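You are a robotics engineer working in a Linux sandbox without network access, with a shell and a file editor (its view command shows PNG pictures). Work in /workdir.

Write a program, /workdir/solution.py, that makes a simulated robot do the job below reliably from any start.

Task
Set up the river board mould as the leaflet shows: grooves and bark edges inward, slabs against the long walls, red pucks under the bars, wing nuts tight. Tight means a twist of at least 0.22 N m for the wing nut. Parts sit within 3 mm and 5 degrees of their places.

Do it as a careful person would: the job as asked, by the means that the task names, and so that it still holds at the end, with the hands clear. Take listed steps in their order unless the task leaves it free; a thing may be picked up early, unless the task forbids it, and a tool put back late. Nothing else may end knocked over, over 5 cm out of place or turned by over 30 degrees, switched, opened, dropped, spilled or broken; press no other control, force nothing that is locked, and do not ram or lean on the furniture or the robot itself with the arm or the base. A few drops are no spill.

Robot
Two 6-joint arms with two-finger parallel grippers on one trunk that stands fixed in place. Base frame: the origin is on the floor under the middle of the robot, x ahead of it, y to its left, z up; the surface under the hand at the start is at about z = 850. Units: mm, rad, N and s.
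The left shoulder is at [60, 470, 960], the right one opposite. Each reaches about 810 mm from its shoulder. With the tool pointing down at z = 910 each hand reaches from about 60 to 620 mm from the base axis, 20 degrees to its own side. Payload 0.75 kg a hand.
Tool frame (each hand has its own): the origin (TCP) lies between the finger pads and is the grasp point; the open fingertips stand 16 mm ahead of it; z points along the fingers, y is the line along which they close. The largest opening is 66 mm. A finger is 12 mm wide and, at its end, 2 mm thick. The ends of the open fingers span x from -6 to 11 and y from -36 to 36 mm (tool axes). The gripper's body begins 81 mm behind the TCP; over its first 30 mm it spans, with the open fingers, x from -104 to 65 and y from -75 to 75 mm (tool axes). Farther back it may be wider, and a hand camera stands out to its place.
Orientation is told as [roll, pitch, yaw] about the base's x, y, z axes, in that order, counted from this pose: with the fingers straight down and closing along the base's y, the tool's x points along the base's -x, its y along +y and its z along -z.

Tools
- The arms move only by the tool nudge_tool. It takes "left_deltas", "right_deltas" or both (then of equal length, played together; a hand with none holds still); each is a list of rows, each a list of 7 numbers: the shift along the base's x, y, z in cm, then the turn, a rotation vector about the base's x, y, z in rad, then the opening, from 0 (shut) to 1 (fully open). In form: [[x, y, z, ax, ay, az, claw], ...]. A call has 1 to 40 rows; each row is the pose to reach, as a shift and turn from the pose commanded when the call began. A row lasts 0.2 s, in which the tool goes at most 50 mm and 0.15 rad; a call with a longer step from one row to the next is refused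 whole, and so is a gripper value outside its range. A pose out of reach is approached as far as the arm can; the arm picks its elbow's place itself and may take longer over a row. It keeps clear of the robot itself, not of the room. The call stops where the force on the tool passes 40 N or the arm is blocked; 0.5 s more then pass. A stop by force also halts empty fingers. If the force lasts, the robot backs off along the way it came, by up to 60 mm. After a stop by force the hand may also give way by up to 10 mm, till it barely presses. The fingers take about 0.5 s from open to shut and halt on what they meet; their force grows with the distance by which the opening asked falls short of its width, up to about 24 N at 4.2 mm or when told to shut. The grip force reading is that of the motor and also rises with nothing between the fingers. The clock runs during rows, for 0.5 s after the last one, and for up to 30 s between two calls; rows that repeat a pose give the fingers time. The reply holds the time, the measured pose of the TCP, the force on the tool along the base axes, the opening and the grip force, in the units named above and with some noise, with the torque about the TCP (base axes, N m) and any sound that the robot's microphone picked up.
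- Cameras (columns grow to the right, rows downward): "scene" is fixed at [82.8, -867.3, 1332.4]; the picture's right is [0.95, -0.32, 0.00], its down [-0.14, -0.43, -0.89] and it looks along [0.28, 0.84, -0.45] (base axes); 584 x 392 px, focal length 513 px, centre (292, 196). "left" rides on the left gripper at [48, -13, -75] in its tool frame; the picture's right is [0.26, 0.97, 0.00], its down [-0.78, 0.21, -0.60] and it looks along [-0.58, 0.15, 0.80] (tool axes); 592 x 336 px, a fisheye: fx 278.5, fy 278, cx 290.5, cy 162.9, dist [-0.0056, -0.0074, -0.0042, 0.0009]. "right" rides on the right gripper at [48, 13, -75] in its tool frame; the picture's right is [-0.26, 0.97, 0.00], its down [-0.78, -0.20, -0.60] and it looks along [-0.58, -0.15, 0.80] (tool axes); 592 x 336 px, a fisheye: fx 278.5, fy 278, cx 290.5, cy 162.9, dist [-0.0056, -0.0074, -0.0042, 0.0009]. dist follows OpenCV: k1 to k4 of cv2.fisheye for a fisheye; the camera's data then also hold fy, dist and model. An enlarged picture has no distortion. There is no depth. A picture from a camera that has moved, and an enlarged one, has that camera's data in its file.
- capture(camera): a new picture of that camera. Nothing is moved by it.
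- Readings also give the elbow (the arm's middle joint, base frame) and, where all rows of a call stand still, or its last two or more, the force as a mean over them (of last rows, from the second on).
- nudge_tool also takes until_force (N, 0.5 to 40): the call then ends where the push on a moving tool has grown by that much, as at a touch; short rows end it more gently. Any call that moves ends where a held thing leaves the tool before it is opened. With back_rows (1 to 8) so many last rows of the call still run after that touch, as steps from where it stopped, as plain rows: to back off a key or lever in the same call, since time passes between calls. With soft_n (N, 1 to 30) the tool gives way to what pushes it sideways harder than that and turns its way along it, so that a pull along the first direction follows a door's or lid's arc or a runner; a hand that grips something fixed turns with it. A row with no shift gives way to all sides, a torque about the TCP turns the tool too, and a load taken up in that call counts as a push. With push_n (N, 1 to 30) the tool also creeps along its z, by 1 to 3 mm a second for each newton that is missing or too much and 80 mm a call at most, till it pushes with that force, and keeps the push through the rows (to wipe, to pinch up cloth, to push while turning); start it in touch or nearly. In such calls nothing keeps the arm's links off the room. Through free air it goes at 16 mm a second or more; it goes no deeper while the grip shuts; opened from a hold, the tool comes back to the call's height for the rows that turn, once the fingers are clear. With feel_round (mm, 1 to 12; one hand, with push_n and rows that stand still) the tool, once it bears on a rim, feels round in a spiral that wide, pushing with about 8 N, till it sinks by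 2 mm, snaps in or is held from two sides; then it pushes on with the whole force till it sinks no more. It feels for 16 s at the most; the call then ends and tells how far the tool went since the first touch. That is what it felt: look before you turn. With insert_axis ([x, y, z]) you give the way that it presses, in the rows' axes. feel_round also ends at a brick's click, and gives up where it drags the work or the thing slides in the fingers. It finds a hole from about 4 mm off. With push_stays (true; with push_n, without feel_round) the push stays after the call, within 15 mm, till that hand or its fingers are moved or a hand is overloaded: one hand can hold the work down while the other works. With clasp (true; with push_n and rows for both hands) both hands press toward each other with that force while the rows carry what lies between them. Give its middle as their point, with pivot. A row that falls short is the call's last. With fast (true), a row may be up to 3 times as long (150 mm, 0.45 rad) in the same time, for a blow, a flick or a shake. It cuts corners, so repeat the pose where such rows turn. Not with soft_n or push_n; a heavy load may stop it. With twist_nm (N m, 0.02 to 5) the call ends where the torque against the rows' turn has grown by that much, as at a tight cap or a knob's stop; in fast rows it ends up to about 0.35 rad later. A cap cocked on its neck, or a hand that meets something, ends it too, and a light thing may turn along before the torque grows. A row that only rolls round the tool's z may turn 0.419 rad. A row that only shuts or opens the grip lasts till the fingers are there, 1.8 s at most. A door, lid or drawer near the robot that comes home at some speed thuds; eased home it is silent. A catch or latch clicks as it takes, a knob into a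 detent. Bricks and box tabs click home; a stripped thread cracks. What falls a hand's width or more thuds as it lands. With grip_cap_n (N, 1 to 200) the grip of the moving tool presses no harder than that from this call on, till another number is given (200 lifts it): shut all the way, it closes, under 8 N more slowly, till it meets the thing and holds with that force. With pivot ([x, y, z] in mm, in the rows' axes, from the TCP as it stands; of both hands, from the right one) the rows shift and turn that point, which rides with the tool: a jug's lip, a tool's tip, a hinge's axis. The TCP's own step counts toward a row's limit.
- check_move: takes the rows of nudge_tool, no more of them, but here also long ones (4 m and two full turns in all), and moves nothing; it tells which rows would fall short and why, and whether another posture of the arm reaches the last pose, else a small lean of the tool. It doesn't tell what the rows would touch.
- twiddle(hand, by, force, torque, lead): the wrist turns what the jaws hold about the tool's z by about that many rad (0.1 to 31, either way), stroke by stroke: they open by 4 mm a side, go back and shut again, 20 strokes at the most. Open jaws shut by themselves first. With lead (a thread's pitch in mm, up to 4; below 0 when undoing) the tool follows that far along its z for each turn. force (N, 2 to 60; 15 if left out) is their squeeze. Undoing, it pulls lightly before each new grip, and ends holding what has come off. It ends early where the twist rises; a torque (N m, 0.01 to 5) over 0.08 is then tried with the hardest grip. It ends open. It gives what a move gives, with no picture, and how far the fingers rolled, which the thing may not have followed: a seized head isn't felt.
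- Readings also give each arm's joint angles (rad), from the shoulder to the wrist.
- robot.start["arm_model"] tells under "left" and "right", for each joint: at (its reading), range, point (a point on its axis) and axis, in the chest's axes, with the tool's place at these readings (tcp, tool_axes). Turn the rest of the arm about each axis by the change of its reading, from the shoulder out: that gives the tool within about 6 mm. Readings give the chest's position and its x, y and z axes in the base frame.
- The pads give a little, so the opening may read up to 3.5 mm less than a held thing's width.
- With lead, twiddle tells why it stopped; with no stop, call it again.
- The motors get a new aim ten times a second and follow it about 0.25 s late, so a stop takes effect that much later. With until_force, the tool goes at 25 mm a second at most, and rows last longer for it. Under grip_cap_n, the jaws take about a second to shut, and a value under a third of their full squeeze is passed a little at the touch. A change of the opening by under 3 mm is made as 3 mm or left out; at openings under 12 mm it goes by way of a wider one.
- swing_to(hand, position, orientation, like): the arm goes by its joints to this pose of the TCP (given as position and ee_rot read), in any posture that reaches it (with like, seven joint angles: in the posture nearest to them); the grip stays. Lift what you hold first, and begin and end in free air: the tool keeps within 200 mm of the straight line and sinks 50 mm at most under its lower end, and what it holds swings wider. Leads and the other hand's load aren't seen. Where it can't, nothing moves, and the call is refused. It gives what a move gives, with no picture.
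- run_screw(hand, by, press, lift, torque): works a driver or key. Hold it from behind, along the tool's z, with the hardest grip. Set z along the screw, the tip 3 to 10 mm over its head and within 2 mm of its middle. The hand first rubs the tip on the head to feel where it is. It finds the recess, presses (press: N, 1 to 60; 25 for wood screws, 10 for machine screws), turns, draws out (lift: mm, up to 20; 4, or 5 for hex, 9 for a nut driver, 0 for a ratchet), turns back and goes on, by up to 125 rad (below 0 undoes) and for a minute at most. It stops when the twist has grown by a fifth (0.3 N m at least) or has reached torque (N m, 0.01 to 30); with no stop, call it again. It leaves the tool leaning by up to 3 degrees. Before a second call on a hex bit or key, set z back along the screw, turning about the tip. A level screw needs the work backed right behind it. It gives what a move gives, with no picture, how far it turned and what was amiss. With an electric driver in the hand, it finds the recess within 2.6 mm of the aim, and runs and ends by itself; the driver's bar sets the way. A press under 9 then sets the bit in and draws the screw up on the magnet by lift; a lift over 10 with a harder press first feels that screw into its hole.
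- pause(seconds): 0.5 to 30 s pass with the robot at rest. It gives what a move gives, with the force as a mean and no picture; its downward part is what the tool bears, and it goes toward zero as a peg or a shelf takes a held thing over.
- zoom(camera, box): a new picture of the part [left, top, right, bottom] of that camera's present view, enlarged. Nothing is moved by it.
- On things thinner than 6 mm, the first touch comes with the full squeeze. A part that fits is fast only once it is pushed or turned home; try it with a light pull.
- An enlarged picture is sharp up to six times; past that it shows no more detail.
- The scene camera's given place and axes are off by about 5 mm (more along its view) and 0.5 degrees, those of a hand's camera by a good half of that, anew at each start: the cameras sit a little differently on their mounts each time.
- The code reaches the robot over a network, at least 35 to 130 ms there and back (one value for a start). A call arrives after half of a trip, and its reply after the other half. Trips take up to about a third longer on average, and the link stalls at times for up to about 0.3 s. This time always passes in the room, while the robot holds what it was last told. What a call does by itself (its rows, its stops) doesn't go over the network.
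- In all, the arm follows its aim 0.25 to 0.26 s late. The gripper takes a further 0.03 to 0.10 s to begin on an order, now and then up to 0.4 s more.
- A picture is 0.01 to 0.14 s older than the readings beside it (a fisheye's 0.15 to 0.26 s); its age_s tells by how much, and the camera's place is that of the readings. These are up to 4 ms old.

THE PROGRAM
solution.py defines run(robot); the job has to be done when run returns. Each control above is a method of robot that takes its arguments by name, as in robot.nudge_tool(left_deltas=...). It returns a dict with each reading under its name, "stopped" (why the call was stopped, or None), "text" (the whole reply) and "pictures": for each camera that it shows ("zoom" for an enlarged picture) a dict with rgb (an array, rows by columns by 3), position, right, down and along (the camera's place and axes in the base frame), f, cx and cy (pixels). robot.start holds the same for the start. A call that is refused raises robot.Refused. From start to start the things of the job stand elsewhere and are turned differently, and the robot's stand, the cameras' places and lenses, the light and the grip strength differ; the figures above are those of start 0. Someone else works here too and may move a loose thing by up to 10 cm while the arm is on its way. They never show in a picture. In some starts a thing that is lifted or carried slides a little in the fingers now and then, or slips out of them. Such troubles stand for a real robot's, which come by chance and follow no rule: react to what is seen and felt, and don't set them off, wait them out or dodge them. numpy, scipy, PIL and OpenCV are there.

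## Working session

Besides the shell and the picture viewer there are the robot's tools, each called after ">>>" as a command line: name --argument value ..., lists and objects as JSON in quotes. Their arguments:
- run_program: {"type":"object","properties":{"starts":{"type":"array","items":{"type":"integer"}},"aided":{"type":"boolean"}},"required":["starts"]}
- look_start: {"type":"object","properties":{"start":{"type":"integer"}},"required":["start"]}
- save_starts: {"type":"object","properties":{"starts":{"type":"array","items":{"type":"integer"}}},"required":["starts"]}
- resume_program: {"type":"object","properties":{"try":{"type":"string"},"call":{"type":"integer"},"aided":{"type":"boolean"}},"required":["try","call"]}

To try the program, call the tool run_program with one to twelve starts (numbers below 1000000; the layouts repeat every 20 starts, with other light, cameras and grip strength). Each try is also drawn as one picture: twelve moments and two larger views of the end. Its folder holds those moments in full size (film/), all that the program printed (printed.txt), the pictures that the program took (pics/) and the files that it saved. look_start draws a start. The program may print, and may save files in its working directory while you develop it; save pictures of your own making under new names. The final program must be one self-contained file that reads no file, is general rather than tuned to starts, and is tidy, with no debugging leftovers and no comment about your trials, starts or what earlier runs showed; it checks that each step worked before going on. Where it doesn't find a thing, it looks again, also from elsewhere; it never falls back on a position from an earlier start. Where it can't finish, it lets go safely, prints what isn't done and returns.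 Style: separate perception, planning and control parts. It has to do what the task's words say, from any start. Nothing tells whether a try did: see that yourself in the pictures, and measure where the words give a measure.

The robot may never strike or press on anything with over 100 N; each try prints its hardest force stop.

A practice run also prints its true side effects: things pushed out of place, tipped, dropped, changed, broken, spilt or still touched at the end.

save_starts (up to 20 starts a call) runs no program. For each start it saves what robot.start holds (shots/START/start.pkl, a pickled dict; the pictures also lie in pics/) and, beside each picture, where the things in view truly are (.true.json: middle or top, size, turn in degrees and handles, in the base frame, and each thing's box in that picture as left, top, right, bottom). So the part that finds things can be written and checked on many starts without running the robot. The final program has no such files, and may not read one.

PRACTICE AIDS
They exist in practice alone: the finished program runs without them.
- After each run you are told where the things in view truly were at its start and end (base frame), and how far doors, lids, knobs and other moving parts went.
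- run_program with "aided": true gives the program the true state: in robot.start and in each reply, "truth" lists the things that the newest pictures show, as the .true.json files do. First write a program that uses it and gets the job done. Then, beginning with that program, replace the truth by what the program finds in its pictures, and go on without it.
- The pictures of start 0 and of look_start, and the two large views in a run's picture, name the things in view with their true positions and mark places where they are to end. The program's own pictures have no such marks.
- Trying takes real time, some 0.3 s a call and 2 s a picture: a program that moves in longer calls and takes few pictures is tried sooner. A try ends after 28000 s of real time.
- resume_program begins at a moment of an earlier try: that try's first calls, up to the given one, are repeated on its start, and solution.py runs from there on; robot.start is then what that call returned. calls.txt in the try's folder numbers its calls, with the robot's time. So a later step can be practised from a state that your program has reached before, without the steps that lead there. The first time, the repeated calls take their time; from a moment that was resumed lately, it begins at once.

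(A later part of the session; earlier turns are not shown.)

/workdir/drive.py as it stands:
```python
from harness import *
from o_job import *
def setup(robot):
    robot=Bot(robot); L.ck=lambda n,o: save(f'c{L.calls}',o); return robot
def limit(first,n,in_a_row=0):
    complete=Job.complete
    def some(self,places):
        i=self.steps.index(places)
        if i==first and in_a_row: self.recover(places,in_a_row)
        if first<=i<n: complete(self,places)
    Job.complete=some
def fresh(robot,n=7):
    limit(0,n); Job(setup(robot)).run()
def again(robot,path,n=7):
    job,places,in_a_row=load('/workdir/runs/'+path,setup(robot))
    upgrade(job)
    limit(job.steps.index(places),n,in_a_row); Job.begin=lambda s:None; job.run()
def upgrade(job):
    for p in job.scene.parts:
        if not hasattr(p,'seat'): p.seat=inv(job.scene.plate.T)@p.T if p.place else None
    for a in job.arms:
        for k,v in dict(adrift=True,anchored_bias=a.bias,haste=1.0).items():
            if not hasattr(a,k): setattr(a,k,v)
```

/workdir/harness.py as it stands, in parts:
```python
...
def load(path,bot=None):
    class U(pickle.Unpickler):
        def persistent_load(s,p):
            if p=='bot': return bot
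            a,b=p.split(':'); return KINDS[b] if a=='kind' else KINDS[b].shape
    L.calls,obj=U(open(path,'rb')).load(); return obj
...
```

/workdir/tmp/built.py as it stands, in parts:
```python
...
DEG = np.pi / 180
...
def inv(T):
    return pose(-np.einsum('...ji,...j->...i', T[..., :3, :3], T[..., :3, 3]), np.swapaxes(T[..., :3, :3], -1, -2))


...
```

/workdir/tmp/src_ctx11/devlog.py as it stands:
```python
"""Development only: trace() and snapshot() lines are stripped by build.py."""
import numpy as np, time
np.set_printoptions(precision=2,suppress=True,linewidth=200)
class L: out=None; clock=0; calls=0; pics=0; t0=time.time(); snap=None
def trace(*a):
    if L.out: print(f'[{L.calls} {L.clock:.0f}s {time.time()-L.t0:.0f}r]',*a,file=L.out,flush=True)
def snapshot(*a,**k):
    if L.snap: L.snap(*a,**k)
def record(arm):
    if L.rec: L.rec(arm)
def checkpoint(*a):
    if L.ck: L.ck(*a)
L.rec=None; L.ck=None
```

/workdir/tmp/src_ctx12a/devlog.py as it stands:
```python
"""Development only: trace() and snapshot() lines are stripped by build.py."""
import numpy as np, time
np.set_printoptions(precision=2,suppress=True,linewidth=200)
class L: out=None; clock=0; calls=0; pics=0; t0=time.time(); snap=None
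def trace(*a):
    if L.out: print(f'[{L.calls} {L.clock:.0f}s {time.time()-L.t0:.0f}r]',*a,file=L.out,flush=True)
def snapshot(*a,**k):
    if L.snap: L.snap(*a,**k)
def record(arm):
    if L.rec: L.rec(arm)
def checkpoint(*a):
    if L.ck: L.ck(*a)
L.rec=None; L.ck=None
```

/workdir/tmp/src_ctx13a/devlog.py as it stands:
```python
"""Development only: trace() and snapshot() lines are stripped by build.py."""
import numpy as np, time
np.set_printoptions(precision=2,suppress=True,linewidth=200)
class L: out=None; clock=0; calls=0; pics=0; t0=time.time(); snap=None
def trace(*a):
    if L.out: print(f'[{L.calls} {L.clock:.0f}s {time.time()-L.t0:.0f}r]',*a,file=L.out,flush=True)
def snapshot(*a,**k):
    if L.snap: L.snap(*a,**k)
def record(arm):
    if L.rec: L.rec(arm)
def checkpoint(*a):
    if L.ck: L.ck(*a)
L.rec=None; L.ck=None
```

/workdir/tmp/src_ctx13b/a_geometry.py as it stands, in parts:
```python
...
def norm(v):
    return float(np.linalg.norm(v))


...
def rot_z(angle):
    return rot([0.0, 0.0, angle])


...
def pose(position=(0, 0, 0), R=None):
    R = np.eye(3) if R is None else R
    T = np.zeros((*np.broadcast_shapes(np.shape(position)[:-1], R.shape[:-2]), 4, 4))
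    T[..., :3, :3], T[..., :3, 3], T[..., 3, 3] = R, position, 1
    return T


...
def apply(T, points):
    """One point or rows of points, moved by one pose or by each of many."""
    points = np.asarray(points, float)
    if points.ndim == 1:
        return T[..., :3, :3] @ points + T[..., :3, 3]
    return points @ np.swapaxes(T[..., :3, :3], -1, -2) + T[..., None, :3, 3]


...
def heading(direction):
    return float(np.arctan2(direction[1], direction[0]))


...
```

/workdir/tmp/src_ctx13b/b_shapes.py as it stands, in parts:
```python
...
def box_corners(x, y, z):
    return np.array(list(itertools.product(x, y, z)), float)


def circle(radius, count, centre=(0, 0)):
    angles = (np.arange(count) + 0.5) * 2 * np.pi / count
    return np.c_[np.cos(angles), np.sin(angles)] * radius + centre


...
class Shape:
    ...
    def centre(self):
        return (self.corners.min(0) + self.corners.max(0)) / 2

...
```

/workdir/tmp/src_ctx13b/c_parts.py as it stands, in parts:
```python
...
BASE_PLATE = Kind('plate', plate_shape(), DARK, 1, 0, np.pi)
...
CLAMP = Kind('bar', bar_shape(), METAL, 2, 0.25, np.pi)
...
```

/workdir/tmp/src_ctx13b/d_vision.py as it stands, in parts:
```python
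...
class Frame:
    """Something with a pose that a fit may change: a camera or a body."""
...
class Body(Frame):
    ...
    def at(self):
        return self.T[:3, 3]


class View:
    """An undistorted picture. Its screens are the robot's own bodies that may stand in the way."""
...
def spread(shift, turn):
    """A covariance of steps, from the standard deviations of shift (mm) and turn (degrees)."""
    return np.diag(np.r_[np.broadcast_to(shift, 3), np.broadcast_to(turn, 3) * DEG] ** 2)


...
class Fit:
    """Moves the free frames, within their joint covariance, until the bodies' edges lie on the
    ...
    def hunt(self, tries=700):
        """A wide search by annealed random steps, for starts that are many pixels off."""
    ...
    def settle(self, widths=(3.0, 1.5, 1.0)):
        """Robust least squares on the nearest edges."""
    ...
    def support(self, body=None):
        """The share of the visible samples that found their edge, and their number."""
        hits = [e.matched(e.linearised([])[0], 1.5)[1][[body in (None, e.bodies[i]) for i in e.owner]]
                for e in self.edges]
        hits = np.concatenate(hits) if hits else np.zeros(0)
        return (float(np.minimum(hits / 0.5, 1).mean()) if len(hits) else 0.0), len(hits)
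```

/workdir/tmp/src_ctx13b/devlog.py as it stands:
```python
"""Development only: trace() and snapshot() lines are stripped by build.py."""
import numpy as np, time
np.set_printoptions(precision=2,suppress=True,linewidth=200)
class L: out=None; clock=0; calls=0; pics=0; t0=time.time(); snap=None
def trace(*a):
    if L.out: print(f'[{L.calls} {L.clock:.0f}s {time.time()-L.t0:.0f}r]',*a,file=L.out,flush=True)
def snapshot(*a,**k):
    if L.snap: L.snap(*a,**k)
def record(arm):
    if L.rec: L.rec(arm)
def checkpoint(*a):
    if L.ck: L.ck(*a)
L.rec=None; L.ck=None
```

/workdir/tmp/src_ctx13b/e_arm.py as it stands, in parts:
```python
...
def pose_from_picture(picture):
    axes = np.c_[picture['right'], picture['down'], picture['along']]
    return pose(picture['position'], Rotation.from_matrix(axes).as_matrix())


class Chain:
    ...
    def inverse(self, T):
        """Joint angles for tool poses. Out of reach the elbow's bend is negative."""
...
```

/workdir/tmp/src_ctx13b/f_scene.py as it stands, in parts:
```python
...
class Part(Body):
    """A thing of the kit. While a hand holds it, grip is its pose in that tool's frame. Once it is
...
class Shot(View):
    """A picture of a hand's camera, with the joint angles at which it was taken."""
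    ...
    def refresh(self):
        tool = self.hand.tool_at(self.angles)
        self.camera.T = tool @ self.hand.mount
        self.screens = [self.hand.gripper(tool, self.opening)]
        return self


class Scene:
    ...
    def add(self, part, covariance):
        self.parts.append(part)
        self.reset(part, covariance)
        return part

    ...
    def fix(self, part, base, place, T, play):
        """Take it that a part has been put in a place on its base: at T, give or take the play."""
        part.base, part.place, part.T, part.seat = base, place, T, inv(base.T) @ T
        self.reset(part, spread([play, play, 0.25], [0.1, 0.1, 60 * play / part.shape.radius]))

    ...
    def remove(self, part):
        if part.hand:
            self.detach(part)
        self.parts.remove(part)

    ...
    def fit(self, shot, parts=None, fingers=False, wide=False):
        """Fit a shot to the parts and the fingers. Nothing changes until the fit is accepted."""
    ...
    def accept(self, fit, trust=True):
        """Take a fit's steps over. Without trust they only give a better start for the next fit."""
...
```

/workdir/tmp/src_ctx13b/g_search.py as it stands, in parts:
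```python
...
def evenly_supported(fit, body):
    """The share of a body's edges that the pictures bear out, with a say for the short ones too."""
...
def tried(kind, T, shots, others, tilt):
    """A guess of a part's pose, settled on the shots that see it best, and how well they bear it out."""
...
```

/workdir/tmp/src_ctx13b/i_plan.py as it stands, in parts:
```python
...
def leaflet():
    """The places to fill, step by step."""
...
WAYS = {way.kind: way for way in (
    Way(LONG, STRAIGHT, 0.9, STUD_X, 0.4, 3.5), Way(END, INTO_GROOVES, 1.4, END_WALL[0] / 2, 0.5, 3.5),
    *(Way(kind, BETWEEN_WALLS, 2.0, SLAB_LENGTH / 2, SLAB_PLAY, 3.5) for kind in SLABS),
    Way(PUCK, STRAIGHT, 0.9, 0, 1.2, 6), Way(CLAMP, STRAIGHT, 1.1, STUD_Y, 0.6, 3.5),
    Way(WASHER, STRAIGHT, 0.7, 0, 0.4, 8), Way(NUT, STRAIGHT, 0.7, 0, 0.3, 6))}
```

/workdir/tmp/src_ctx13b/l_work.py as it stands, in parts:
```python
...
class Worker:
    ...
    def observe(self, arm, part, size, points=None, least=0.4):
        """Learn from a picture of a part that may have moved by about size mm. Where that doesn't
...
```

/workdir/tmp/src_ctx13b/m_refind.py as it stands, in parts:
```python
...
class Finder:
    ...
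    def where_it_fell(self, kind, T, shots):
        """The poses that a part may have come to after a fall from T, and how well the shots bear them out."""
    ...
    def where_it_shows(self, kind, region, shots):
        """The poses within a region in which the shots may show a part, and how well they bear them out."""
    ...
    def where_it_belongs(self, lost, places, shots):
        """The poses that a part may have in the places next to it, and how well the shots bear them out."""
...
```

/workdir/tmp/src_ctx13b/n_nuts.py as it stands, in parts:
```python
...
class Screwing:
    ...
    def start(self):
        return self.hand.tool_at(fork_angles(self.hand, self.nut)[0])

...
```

```bash
cd /workdir && cat harness.py | head -70; cat > tmp/o118.py <<'E'
import sys,json; sys.path.insert(0,'/workdir')
from drive import *
from PIL import Image
def view(run,n):
    d=json.load(open(f'/workdir/runs/{run}/pics/{n}_zoom.json')); d['rgb']=np.array(Image.open(f'/workdir/runs/{run}/pics/{n}_zoom.png').convert('RGB'))
    for k in('position','right','down','along'): d[k]=np.array(d[k])
    return View(d,Frame(pose_from_picture(d)))
def mould(T,upto=5):
    bodies=[Body('plate',BASE_PLATE.shape,T)]
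    for places in leaflet()[:upto]:
        for p in places: bodies.append(Body(p.kind.name,p.kind.shape,T@p.T))
    return bodies
if __name__=='__main__':
    os.makedirs('/workdir/tmp/w/snap',exist_ok=True); os.chdir('/workdir/tmp/w')
    T=pose((372.5,20,879),rot_z(-94.2*DEG))
    for n in (591,593,595,599,601,608,610):
        v=view('044_start118',n); bs=mould(T)
        best=None
        for k in range(3):
            f=Fit([v],bs,[v.camera],spread(8/(1+k),3/(1+k))).hunt().settle()
        print(n,np.round(f.support(),2),[f'{b.name} {evenly_supported(f,b):.2f} {f.support(b)[0]:.2f}' for b in bs if b.shape.big])
        shots=[v]
        for b in bs[-2:]:
            print('   tried',tried(CLAMP,b.T,shots,[o for o in bs if o is not b],0.5)[0])
E
python3 tmp/o118.py
```

```text
"""Development harness: logging, call counting, checkpoints."""
import sys,os,time,pickle,copyreg,io,glob
sys.path[:0]=['/workdir',os.environ.get('SRC','/workdir/src')]
import devlog; from devlog import L,trace
import c_parts, numpy as np, cv2
KINDS={k.name:k for k in vars(c_parts).values() if isinstance(k,c_parts.Kind)}
class Bot:
    def __init__(s,robot):
        s.r=robot; s.start=robot.start; s.Refused=robot.Refused; s.last=robot.start
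        L.out=open('log.txt','w'); L.t0=time.time(); L.snap=snap; L.rec=rec; L.ck=save; os.makedirs('snap',exist_ok=True)
    def __getattr__(s,name):
        f=getattr(s.r,name)
        def call(**k):
            r=f(**k); L.calls+=1; L.clock=r.get('clock',L.clock); s.last=r
            if name=='zoom': L.pics+=1
            with open('replies.pk','ab') as g: pickle.dump((L.calls,name,{**r,'pictures':{c:{**p,'rgb':cv2.imencode('.png',p['rgb'])[1]} for c,p in r.get('pictures',{}).items()}}),g)
            if r.get('stopped'): trace('STOPPED',name,r['stopped'])
            t=r.get('text','')
            for w in ('sound','heard','thud','click','crack'):
                if w in t: trace('SOUND',[l for l in t.split('\n') if w in l][0][:200]); break
            return r
        return call
class P(pickle.Pickler):
    def persistent_id(s,o):
        if isinstance(o,(Bot,Replay)): return 'bot'
        if isinstance(o,c_parts.Kind) and o.name in KINDS: return 'kind:'+o.name
        for k in KINDS.values():
            if o is k.shape: return 'shape:'+k.name
    def reducer_override(s,o):
        if isinstance(o,np.ndarray) and o.ndim==3 and o.shape[0]>300 and o.dtype==np.float32:
            return (unpack,(cv2.imencode('.png',np.clip(o*256,0,65535).astype(np.uint16))[1].tobytes(),))
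        return NotImplemented
def unpack(b): return cv2.imdecode(np.frombuffer(b,np.uint8),-1).astype(np.float32)/256
def save(name,obj):
    with open(f'{name}.ck','wb') as f: P(f).dump((L.calls,obj))
    trace('CK',name,'call',L.calls)
def load(path,bot=None):
    class U(pickle.Unpickler):
        def persistent_load(s,p):
            if p=='bot': return bot
            a,b=p.split(':'); return KINDS[b] if a=='kind' else KINDS[b].shape
    L.calls,obj=U(open(path,'rb')).load(); return obj
def snap(shot,bodies,label='',others=()):
    from viz import draw
    im=draw(shot,list(bodies),list(others),label=f'{L.calls} {label}')
    cv2.imwrite(f'snap/{L.calls:04d}_{label.replace(" ","_")}.jpg',im,[cv2.IMWRITE_JPEG_QUALITY,90])
def rec(a):
    n=a.hand.name; r=a.reply
    with open('rec.txt','a') as f: print(L.calls,L.clock,int(n=='right'),*np.r_[a.command,a.hand.angles,a.bias,r[n+'_force'],r[n+'_moment'],a.hand.load_torques(a.hand.angles)*a.bearing].round(5),file=f)

class Replay:
    """Gives the recorded replies of a run, whatever is asked."""
    class Refused(Exception): pass
    class End(BaseException): pass
    def __init__(s,run,last=10**9):
        s.replies={}; s.end=last
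        with open(f'/workdir/runs/{run}/replies.pk','rb') as f:
            while True:
                try: n,name,r=pickle.load(f)
                except EOFError: break
                s.replies[n]=(name,r)
    def reply(s,n):
        r=s.replies[n][1]
        return {**r,'pictures':{c:{**p,'rgb':cv2.imdecode(p['rgb'],-1)} for c,p in r['pictures'].items()}}
    def __getattr__(s,name):
        def call(**k):
            L.calls+=1
            if L.calls>s.end or L.calls not in s.replies or s.replies[L.calls][0]!=name: raise Replay.End(L.calls,name)
            L.clock=s.replies[L.calls][1].get('clock',L.clock)
            return s.reply(L.calls)
591 [   0.62 1311.  ] ['plate 0.43 0.42', 'long wall 0.90 0.96', 'long wall 0.55 0.64', 'end wall 0.57 0.47', 'end wall 0.71 0.73', 'walnut slab 0.73 0.80', 'ash slab 0.54 0.62', 'bar 0.42 0.49', 'bar 0.47 0.57']
   tried 0.7933805201517107
   tried 0.5842704415557735
593 [   0.64 1202.  ] ['plate 0.33 0.38', 'long wall 0.91 0.96', 'long wall 0.46 0.50', 'end wall 0.80 0.76', 'end wall 0.59 0.69', 'walnut slab 0.74 0.83', 'ash slab 0.48 0.54', 'bar 0.67 0.79', 'bar 0.39 0.51']
   tried 0.7402192441137994
   tried 0.6259323749203844
595 [   0.63 1116.  ] ['plate 0.49 0.46', 'long wall 0.77 0.88', 'long wall 0.39 0.67', 'end wall 0.54 0.69', 'end wall 0.54 0.66', 'walnut slab 0.43 0.43', 'ash slab 0.67 0.70', 'bar 0.33 0.23', 'bar 0.75 0.87']
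   tried 0.838449823005903
   tried 0.7351721567918976
599 [  0.66 914.  ] ['plate 0.45 0.56', 'long wall 0.96 0.99', 'long wall 0.67 0.57', 'end wall 0.73 0.65', 'end wall 0.00 0.00', 'walnut slab 0.55 0.81', 'ash slab 0.42 0.56', 'bar 0.53 0.63', 'bar 0.49 0.77']
   tried 0.6414131590642751
   tried 0.0
601 [  0.73 744.  ] ['plate 0.39 0.29', 'long wall 0.89 0.95', 'long wall 0.92 0.96', 'end wall 0.73 0.63', 'end wall 0.00 0.00', 'walnut slab 0.26 0.43', 'ash slab 0.61 0.79', 'bar 0.73 0.84', 'bar 0.00 0.00']
   tried 0.7695679715193654
   tried 0.0
608 [   0.62 1158.  ] ['plate 0.44 0.38', 'long wall 0.94 0.98', 'long wall 0.50 0.50', 'end wall 0.87 0.92', 'end wall 0.86 0.86', 'walnut slab 0.59 0.74', 'ash slab 0.54 0.52', 'bar 0.48 0.38', 'bar 0.59 0.61']
   tried 0.6631764323823818
   tried 0.6488906403357475
610 [   0.67 1040.  ] ['plate 0.56 0.56', 'long wall 0.45 0.74', 'long wall 0.69 0.68', 'end wall 0.54 0.64', 'end wall 0.10 0.10', 'walnut slab 0.51 0.75', 'ash slab 0.50 0.40', 'bar 0.73 0.85', 'bar 0.58 0.81']
   tried 0.8008155190374404
   tried 0.7886518123661422
```

```bash
cd /workdir && cat src/k_survey.py | head -24; python3 - <<'E'
import json,numpy as np
for n in (587,591,593,595,599,601,604,606,608,610,613,615,617,619,621,623,628,630,632,634,636,638,640,642,644,646,649,651,655,657):
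    d=json.load(open(f'runs/044_start118/pics/{n}_zoom.json')); p=np.array(d['position']); a=np.array(d['along']); r=np.array(d['right']); dn=np.array(d['down'])
    print(n,p.round(),(p+a*(900-p[2])/a[2]).round(),round(d['f']),d['cx'],d['cy'])
E
grep -n "def shoot" -A28 src/j_motion.py
```

```text
from j_motion import *
# ======================================================================================
# Control 2: the first look round
# ======================================================================================

FIRST_LOOKS = [(400, -40, 0), (400, -20, 80), (470, -120, 0), (400, 60, 30), (330, -100, -30)]
BOARD_LOOKS = {'right': [(130, 190, 300, 45), (300, 140, 300, 0), (420, 150, 260, 0), (430, 10, 260, 0), (400, 30, 280, -70),
                         (270, -20, 320, 0)],
               'left': [(0, 0, 320, 0), (-20, 20, 300, -80), (-60, 190, 300, -50), (-270, 170, 320, 0), (-240, 0, 320, 0),
                        (-350, 60, 320, -80), (-460, -20, 320, 0), (-480, 170, 320, 0), (-600, 60, 320, 0), (-560, 80, 320, 75)]}
SEARCH_ORDER = [LONG, CLAMP, WALNUT_SLAB, ASH_SLAB, PUCK, END, WASHER, NUT]


class Survey:
    def __init__(self, scene, arms):
        self.scene, self.arms, self.shots = scene, arms, []

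    def look(self, arm, target, distance, yaw):
        for goal in viewpoints(arm.hand, target, distance, yaw * DEG)[:1]:
            with contextlib.suppress(Setback):
                arm.anchor()
                arm.glide([goal], hold=2)
        self.shots.append(arm.shoot_wide())
        learn(self.scene, self.shots[-1], [], fingers=True)
587 [ 397.   99. 1053.] [338.  92. 900.] 461 272.6 333.2
591 [ 243.   25. 1153.] [456.  54. 900.] 288 282.5 383.9
593 [ 245.   94. 1191.] [482. 113. 900.] 288 282.5 383.9
595 [ 340.   50. 1215.] [354. 193. 900.] 288 282.5 383.9
599 [ 284.  144. 1200.] [495. 215. 900.] 288 282.5 383.9
601 [ 334.  124. 1211.] [381. 281. 900.] 288 282.5 383.9
604 [ 339.  220. 1199.] [551. 279. 900.] 288 282.5 383.9
606 [ 299.  296. 1216.] [378. 153. 900.] 288 282.5 383.9
608 [ 228.   67. 1201.] [433. 149. 900.] 288 282.5 383.9
610 [ 383.   86. 1208.] [447. 222. 900.] 288 282.5 383.9
613 [ 445. -199. 1103.] [618. -75. 900.] 288 282.5 383.9
615 [ 440. -266. 1125.] [ 553. -301.  900.] 288 282.5 383.9
617 [ 469. -399. 1090.] [ 544. -421.  900.] 288 282.5 383.9
619 [ 327. -380. 1093.] [ 401. -428.  900.] 288 282.5 383.9
621 [ 344. -312. 1101.] [ 364. -455.  900.] 288 282.5 383.9
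623 [ 275. -191. 1143.] [ 402. -278.  900.] 288 282.5 383.9
628 [ 252. -101. 1195.] [ 468. -141.  900.] 288 282.5 383.9
630 [ 329. -196. 1203.] [402. -24. 900.] 288 282.5 383.9
632 [ 278.  -72. 1180.] [537. -73. 900.] 288 282.5 383.9
634 [ 243.  -25. 1208.] [ 283. -159.  900.] 288 282.5 383.9
636 [ 209. -153. 1201.] [ 406. -211.  900.] 288 282.5 383.9
638 [ 362. -267. 1196.] [492. -90. 900.] 288 282.5 383.9
640 [ 445. -199. 1101.] [621. -76. 900.] 288 282.5 383.9
642 [ 439. -267. 1128.] [ 554. -301.  900.] 288 282.5 383.9
644 [ 467. -399. 1091.] [ 542. -421.  900.] 288 282.5 383.9
646 [ 329. -378. 1091.] [ 402. -425.  900.] 288 282.5 383.9
649 [ 345. -313. 1102.] [ 364. -456.  900.] 288 282.5 383.9
651 [ 274. -192. 1142.] [ 399. -278.  900.] 288 282.5 383.9
655 [ 232. -132. 1230.] [ 500. -160.  900.] 288 282.5 383.9
657 [ 308. -229. 1235.] [417.  -4. 900.] 288 282.5 383.9
223:    def shoot_wide(self):
224-        return Shot(self.hand, self.robot.zoom(camera=self.hand.name, box=[100, 0, 492, 220])['pictures']['zoom'])
225-
226:    def shoot(self, points, least=130):
227-        """An enlarged picture that shows these points, at least so many pixels to each side."""
228-        lens, local = self.hand.lens, apply(inv(self.hand.tool @ self.hand.mount), np.atleast_2d(points))
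229-        off_axis = np.arctan2(np.linalg.norm(local[:, :2], axis=1), local[:, 2])
230-        size = np.array(lens['rgb'].shape[1::-1])
231-        pixels = np.clip(unit(local[:, :2]) * off_axis[:, None] * lens['f'] + [lens['cx'], lens['cy']],
232-                         [size[0] * 0.15, 0], [size[0] * 0.85, size[1]])
233-        middle = (pixels.min(0) + pixels.max(0)) / 2
234-        half = np.maximum(np.ptp(pixels, axis=0) / 2 + 10, least)
235-        box = np.r_[np.maximum(middle - half, 0), np.minimum(middle + half, size)]
236-        reply = self.robot.zoom(camera=self.hand.name, box=box.tolist())
237-        return Shot(self.hand, reply['pictures']['zoom'])
238-
239-    @property
240-    def parking(self):
241-        return self.chain.inverse(pose(self.chain.shoulder * [1, 1.02, 1] + [200, 0, 140], TOOL_DOWN))
242-
243-    def park(self, path=()):
244-        self.anchor()
245-        self.glide([*path, self.parking])
246-        self.parked = True
```

```bash
cd /workdir && python3 - <<'E'
import json,numpy as np
L=json.load(open('runs/044_start118/pics/000_left.json'))
print(L)
for n in (591,593,595,599,601,604,606,608,610,628,630,632,634,636,638,655,657):
    d=json.load(open(f'runs/044_start118/pics/{n}_zoom.json')); p=np.array(d['position']); a=np.array(d['along']); r=np.array(d['right']); dn=np.array(d['down'])
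    # centre of the picture
    s=a+r*(296-d['cx'])/d['f']+dn*(296-d['cy'])/d['f']; s/=np.linalg.norm(s)
    s2=a-0.0*dn
    print(n,p.round(),(p+s*330).round(),(p+a*330).round())
E
python3 -c "
from PIL import Image; print(Image.open('/workdir/runs/044_start118/pics/593_zoom.png').size)"
```

```text
{'position': [236.1, 45.6, 1152.6], 'right': [-0.2545, 0.9669, 0.0133], 'down': [0.7803, 0.1972, 0.5936], 'along': [0.5713, 0.1615, -0.8046], 'f': 278.5, 'cx': 290.5, 'cy': 162.9, 'fy': 278.0, 'dist': [-0.0056, -0.0074, -0.0042, 0.0009], 'model': 'fisheye', 'age_s': 0.233}
591 [ 243.   25. 1153.] [373.  33. 850.] [454.  53. 901.]
593 [ 245.   94. 1191.] [368. 108. 886.] [453. 110. 936.]
595 [ 340.   50. 1215.] [359.  92. 888.] [353. 186. 915.]
599 [ 284.  144. 1200.] [384. 194. 889.] [470. 206. 935.]
601 [ 334.  124. 1211.] [375. 178. 888.] [378. 272. 919.]
604 [ 339.  220. 1199.] [440. 264. 888.] [527. 272. 933.]
606 [ 299.  296. 1216.] [333. 248. 891.] [372. 163. 923.]
608 [ 228.   67. 1201.] [324. 122. 890.] [410. 139. 935.]
610 [ 383.   86. 1208.] [444. 122. 885.] [444. 217. 911.]
628 [ 252. -101. 1195.] [ 364. -107.  885.] [ 446. -137.  930.]
630 [ 329. -196. 1203.] [ 344. -111.  885.] [397. -36. 922.]
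632 [ 278.  -72. 1180.] [426. -36. 887.] [502. -73. 938.]
634 [ 243.  -25. 1208.] [299. -61. 885.] [ 282. -155.  908.]
636 [ 209. -153. 1201.] [ 303. -179.  886.] [ 388. -205.  928.]
638 [ 362. -267. 1196.] [ 416. -168.  885.] [ 479. -108.  931.]
655 [ 232. -132. 1230.] [ 361. -119.  926.] [ 439. -154.  974.]
657 [ 308. -229. 1235.] [ 343. -122.  925.] [394. -51. 970.]
(592, 592)
```

>>> save_starts --starts '[112,117,118]'

```text
shots/112: start.pkl, pics/000_scene.true.json, pics/000_right.true.json, pics/000_left.true.json
shots/117: start.pkl, pics/000_scene.true.json, pics/000_right.true.json, pics/000_left.true.json
shots/118: start.pkl, pics/000_scene.true.json, pics/000_right.true.json, pics/000_left.true.json
```

```bash
cd /workdir && cat drive.py; cat src/e_arm.py | sed -n 1,101p | grep -n "def " ; cat viz.py | head -30
```

```text
from harness import *
from o_job import *
def setup(robot):
    robot=Bot(robot); L.ck=lambda n,o: save(f'c{L.calls}',o); return robot
def limit(first,n,in_a_row=0):
    complete=Job.complete
    def some(self,places):
        i=self.steps.index(places)
        if i==first and in_a_row: self.recover(places,in_a_row)
        if first<=i<n: complete(self,places)
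    Job.complete=some
def fresh(robot,n=7):
    limit(0,n); Job(setup(robot)).run()
def again(robot,path,n=7):
    job,places,in_a_row=load('/workdir/runs/'+path,setup(robot))
    upgrade(job)
    limit(job.steps.index(places),n,in_a_row); Job.begin=lambda s:None; job.run()
def upgrade(job):
    for p in job.scene.parts:
        if not hasattr(p,'seat'): p.seat=inv(job.scene.plate.T)@p.T if p.place else None
    for a in job.arms:
        for k,v in dict(adrift=True,anchored_bias=a.bias,haste=1.0).items():
            if not hasattr(a,k): setattr(a,k,v)
13:def axis_turns(axis, angles):
24:def pose_from_readings(readings, hand):
29:def pose_from_picture(picture):
37:    def __init__(self, start, hand):
50:    def converted(self, read):
53:    def frames(self, angles):
65:    def forward(self, angles):
68:    def jacobian(self, angles):
72:    def wrist(self, T):
76:    def inverse(self, T):
90:    def span(self, bend):
95:    def angles_from(self, readings):
import sys; sys.path.insert(0,'/workdir/src')
from d_vision import *
from mont import mont
def draw(view,bodies,others=(),label=None,scale=1):
    im=np.clip(view.image[:,:,::-1],0,255).astype(np.uint8).copy()
    im=cv2.resize(im,None,fx=scale,fy=scale,interpolation=cv2.INTER_CUBIC)
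    e=Edges(view,bodies,others)
    if len(e):
        e.search(4); m,w=e.matched(np.zeros(len(e)),1.5)
        for u,ww in zip(e.pixels,w):
            cv2.circle(im,tuple(np.rint(((u+0.5)*scale-0.5)*16).astype(int).tolist()),14,(0,255,0) if ww>0.3 else (255,0,255),-1,cv2.LINE_AA,4)
    if label: cv2.putText(im,str(label),(5,20),0,0.6,(0,255,255),2)
    return im
def cam_pose(p):
    R=np.c_[p['right'],p['down'],p['along']]; U,_,V=np.linalg.svd(R)
    return pose(p['position'],U@V)
```

```bash
cd /workdir && cat > offl.py <<'E'
"""Offline scenes from the pictures of runs that have no log."""
import sys,json; sys.path.insert(0,'/workdir')
from drive import *
from PIL import Image
class Dummy:
    def __init__(s,hand): s.hand=hand; s.chain=hand.chain; s.parked=False
def scene_of(start,T,upto,yaw=-95.9,at=(378,25.5)):
    sc=Scene(pickle.load(open(f'/workdir/shots/{start}/start.pkl','rb')))
    sc.plate=sc.add(Part(BASE_PLATE,T),spread([2,2,0.3],[0.1,0.1,1])); sc.board_on_plate=inv(T)@pose((*at,879),rot_z(yaw*DEG))
    steps=leaflet()
    for p in list(itertools.chain(*steps))[:upto]:
        part=sc.add(Part(p.kind,T@p.T),spread(1,1)); sc.fix(part,sc.plate,p,T@p.T,WAYS[p.kind].play)
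    os.makedirs('/workdir/tmp/w/snap',exist_ok=True); os.chdir('/workdir/tmp/w'); L.out=sys.stdout; L.snap=snap; L.t0=time.time()
    return sc,Worker(sc,[Dummy(h) for h in sc.hands]),steps
def shot_of(sc,run,n,hand,opening=66):
    d=json.load(open(f'/workdir/runs/{run}/pics/{n}_zoom.json')); d['rgb']=np.array(Image.open(f'/workdir/runs/{run}/pics/{n}_zoom.png').convert('RGB'))
    for k in('position','right','down','along'): d[k]=np.array(d[k])
    h=sc.hands[hand]; h.angles=h.chain.inverse(pose_from_picture(d)@inv(h.given_mount)); h.opening=opening; L.calls=n
    return Shot(h,d)
def calibrate(w,shots,rounds=2):
    sc=w.scene
    for r in range(rounds):
        for s in shots:
            s.hand.angles=s.angles
            if r==0: sc.accept(sc.fit(s,[],fingers=True,wide=True),False)
            for k in range(2-r):
                f=sc.fit(s,fingers=True,wide=True); sc.accept(f,r>0)
            if r: print(np.round(f.support(),2),end=' ')
    print(sc.plate.at,heading(sc.plate.T[:3,0])/DEG)
E
cat > tmp/o118.py <<'E'
import sys; sys.path.insert(0,'/workdir')
from offl import *
sc,w,steps=scene_of(118,pose((372.5,20,879),rot_z(-94.2*DEG)),12)
shots=[shot_of(sc,'044_start118',n,0) for n in (591,593,595,599,601,604,606,608,610)]
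calibrate(w,shots)
F=Finder(w); lost=[p for p in sc.parts if p.kind is CLAMP and p.at[1]>0][0]
s=shot_of(sc,'044_start118',587,0,35); Dummy.shoot=lambda self,*a:s
print('observe',w.observe(w.arms[sc.hands[0]],lost,0))
sc.remove(lost); centre=apply(lost.T,lost.shape.centre); region=np.c_[circle(135,16,centre[:2]),np.zeros(16)]
two=[s.refresh() for s in shots[1:3]]
for name,res in (('belongs',F.where_it_belongs(lost,[],two)),('shows',F.where_it_shows(CLAMP,region,two)),('fell',F.where_it_fell(CLAMP,lost.T,two))):
    print(name,[(round(s,2),b.at.round()) for s,b in sorted(res,key=lambda r:-r[0])[:3]])
E
python3 tmp/o118.py 2>&1 | cut -c1-260
```

```text
[   0.82 1282.  ] [   0.82 1180.  ] [   0.86 1147.  ] [  0.86 933.  ] [  0.83 852.  ] [  0.84 843.  ] [   0.81 1040.  ] [   0.84 1110.  ] [   0.88 1049.  ] [371.68  19.72 878.98] -93.58945571716382
[587 0s 13r]    fit left [  0.73 496.  ] [-0.4  -1.54 -0.46 -0.1   0.03  0.03] ['walnut slab 0.50', 'ash slab 0.87', 'bar 0.95']
[587 0s 13r]    saw bar 0.95 [ 0.19 -0.05  0.04  0.04 -0.04 -0.09]
observe True
belongs [(0.99, array([377.,  98., 919.]))]
shows []
fell [(0.35, array([369.,  86., 958.])), (0.31, array([387.,  70., 918.])), (0.3, array([370., 102., 979.]))]
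```

```bash
cd /workdir && python3 - <<'E'
import glob,os,json,numpy as np
calls=[l.split() for l in open('runs/044_start118/calls.txt')]
p=iter(sorted(glob.glob('runs/044_start118/pics/*zoom.json'),key=lambda f:int(os.path.basename(f).split('_')[0])))
out=[];k=0
for c in calls:
    if c[3]=='zoom':
        f=next(p); d=json.load(open(f)); P=np.array(d['position']); a=np.array(d['along']); r=np.array(d['right']); dn=np.array(d['down'])
        s=a+r*(296-d['cx'])/d['f']+dn*(296-d['cy'])/d['f']; s/=np.linalg.norm(s)
        t=(P+s*330).round().astype(int)
        if float(c[1])>1090 and k>=3: out.append(f"{c[0]}@{c[1]}({t[0]},{t[1]},{t[2]})")
        if 820<float(c[1])<900: print(c[0],c[1],k,os.path.basename(f),round(d['f']),P.round())
        k=0
    else: k+=1
print(len(out),' '.join(out))
E
```

```text
450 839.8 3 497_zoom.json 634 [ 500. -351. 1004.]
456 848.9 5 503_zoom.json 637 [ 501. -350.  999.]
458 856.5 1 505_zoom.json 627 [ 330.   77. 1046.]
459 856.9 0 506_zoom.json 288 [ 330.   77. 1046.]
461 860.4 1 508_zoom.json 636 [ 336.  109. 1023.]
471 872.6 9 518_zoom.json 634 [ 338.  107. 1054.]
473 879.5 1 520_zoom.json 509 [ 355. -173.  994.]
478 887.1 4 526_zoom.json 425 [ 351. -180.  992.]
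13 576@1109.1(364,-107,885) 602@1189.5(361,-119,926) 628@1268.3(361,-123,927) 654@1347.3(364,-119,926) 714@1520.3(330,-117,928) 774@1695.9(363,-118,927) 800@1776.5(361,-120,926) 826@1856.8(359,-118,925) 852@1939.1(363,-120,927) 912@2109.8(347,-116,928) 938@2191.5(363,-119,927) 964@2270.5(347,-117,924) 990@2354.4(392,36,853)
```

```bash
cd /workdir && cat > tmp/o118.py <<'E'
import sys; sys.path.insert(0,'/workdir')
from offl import *
sc,w,steps=scene_of(118,pose((372.5,20,879),rot_z(-94.2*DEG)),12)
shots=[shot_of(sc,'044_start118',n,1) for n in (628,630,632,634,636,638,640,642,644,646,649,651)]
calibrate(w,shots)
F=Finder(w); lost=[p for p in sc.parts if p.kind is CLAMP and p.at[1]>0][0]
sc.remove(lost); region = apply(sc.board, box_corners((-720, 560), (-130, 260), (0,)))
two=[s.refresh() for s in shots[6:]]
for name,res in (('shows',F.where_it_shows(CLAMP,region,two)),):
    print(name,[(round(s,2),b.at.round()) for s,b in sorted(res,key=lambda r:-r[0])[:3]])
E
python3 tmp/o118.py 2>&1 | cut -c1-260
```

```text
[  0.83 905.  ] [   0.8 1028. ] [   0.88 1251.  ] [   0.83 1089.  ] [  0.78 649.  ] [  0.81 730.  ] [  0.8 507. ] [  0.83 354.  ] [  0.71 125.  ] [  0.77 125.  ] [  0.83 125.  ] [  0.77 422.  ] [371.74  19.41 878.99] -94.86307224233008
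[651 0s 15r]    seek bar   0.65 0.0 [ 366. -142.  927.] 173 0
[651 0s 15r]    seek bar   0.62 0.0 [ 351. -140.  927.] 173 0
[651 0s 15r]    seek bar   0.57 0.0 [ 361. -117.  858.] 175 0
shows []
```

View /workdir/runs/044_start117/film.png

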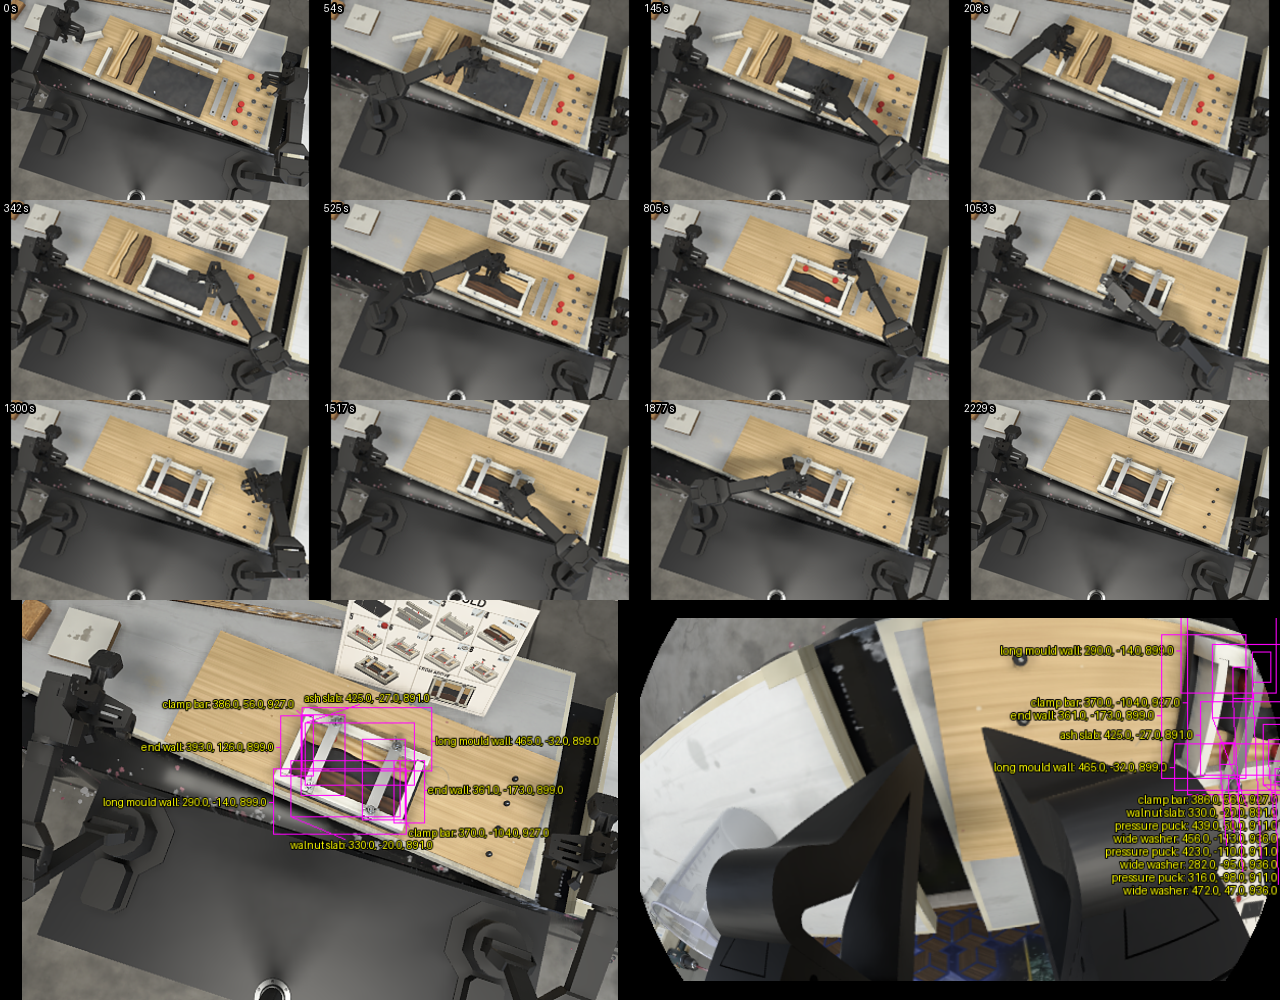

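```bash
cd /workdir && cat > tmp/calls.py <<'E'
import glob,os,json,sys,numpy as np
run,a,b=sys.argv[1],float(sys.argv[2]),float(sys.argv[3])
calls=[l.split() for l in open(f'runs/{run}/calls.txt')]
p=iter(sorted(glob.glob(f'runs/{run}/pics/*zoom.json'),key=lambda f:int(os.path.basename(f).split('_')[0])))
k=0;out=[]
for c in calls:
    if c[3]=='zoom':
        f=next(p); d=json.load(open(f)); P=np.array(d['position']).round().astype(int)
        if a<float(c[1])<b: out.append(f"{k}n {float(c[1]):.0f}s #{os.path.basename(f)[:-10]}{'W' if d['f']<300 else ''}({P[0]},{P[1]},{P[2]})")
        k=0
    else: k+=1
print(' '.join(out))
E
python3 tmp/calls.py 044_start117 700 1500
```

```text
3n 720s #405(320,-131,1082) 0n 720s #406W(320,-131,1082) 1n 724s #408(341,-112,1017) 7n 734s #417(340,-112,1038) 1n 740s #419(270,-366,1000) 4n 748s #424(268,-367,998) 2n 760s #427(407,46,1047) 0n 760s #428W(407,46,1047) 1n 763s #430(439,36,1019) 5n 771s #437(439,36,1040) 1n 780s #439(536,-396,1006) 4n 788s #444(535,-397,998) 4n 818s #450(335,37,1060) 0n 818s #451W(335,37,1060) 1n 821s #453(344,69,1025) 6n 830s #460(344,67,1068) 3n 850s #465(355,64,1036) 5n 858s #471(358,66,1033) 1n 861s #473(338,49,1087) 0n 861s #474W(338,49,1087) 1n 865s #476(360,68,1018) 7n 875s #484(360,66,1036) 3n 900s #489(429,-264,992) 4n 907s #494(428,-265,990) 3n 930s #498(285,-23,1063) 0n 931s #499W(285,-23,1062) 1n 936s #501(327,-82,1050) 8n 946s #510(328,-82,1038) 5n 954s #517(326,-84,1048) 1n 960s #519(425,-298,1005) 3n 967s #523W(326,-246,1191) 1n 977s #525W(394,-388,1194) 2n 991s #528(385,-337,1002) 4n 998s #534(387,-340,1003) 1n 1007s #536(402,-15,1078) 0n 1008s #537W(402,-14,1078) 1n 1013s #539(341,49,1064) 4n 1023s #544(341,52,1052) 2n 1027s #547(340,50,1060) 1n 1030s #549(349,47,1068) 11n 1045s #561(348,48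,1055) 2n 1049s #564(347,46,1058) 1n 1054s #567(361,39,1061) 2n 1061s #570(351,8,1140) 1n 1068s #572(308,-29,1039) 1n 1070s #574(310,-31,1038) 8n 1082s #583(307,-30,1049) 3n 1101s #587W(254,-26,1149) 2n 1119s #591(387,-14,1060) 5n 1127s #597(387,-13,1056) 1n 1131s #599(399,105,1067) 0n 1131s #600W(399,105,1067) 1n 1134s #602(395,67,1067) 6n 1142s #609(398,64,1049) 5n 1150s #615(397,67,1057) 2n 1164s #618(322,-393,990) 7n 1175s #627(320,-396,989) 1n 1184s #629(269,-73,1068) 0n 1186s #630W(269,-73,1068) 1n 1189s #632(250,-74,1048) 4n 1195s #637(251,-76,1039) 6n 1204s #644(251,-77,1058) 1n 1212s #646(248,-422,991) 4n 1219s #651(243,-424,992) 2n 1234s #655(455,-134,1072) 0n 1236s #656W(455,-134,1072) 1n 1239s #658(476,-134,1056) 2n 1242s #661(474,-132,1044) 5n 1250s #667(474,-131,1058) 3n 1277s #671(439,-414,995) 9n 1290s #681(437,-413,993) 5n 1332s #688(302,69,1077) 0n 1332s #689W(302,69,1077) 1n 1336s #691(321,66,1056) 7n 1345s #699(321,68,1045) 6n 1354s #706(320,67,1065) 2n 1365s #709(465,-431,998) 4n 1372s #715(464,-432,993) 4n 1405s #720(449,21,1076) 0n 1406s #721W(449,21,1076) 1n 1409s #723(480,32,1061) 3n 1413s #727(480,33,1045) 5n 1420s #733(481,33,1064) 3n 1441s #738(323,-516,991) 5n 1449s #744(319,-513,987) 2n 1466s #747(258,-79,1068) 0n 1466s #748W(258,-79,1068) 1n 1469s #750(256,-60,1055) 3n 1473s #754(258,-58,1045) 5n 1480s #760(258,-58,1071) 2n 1498s #763(305,-135,1061)
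```

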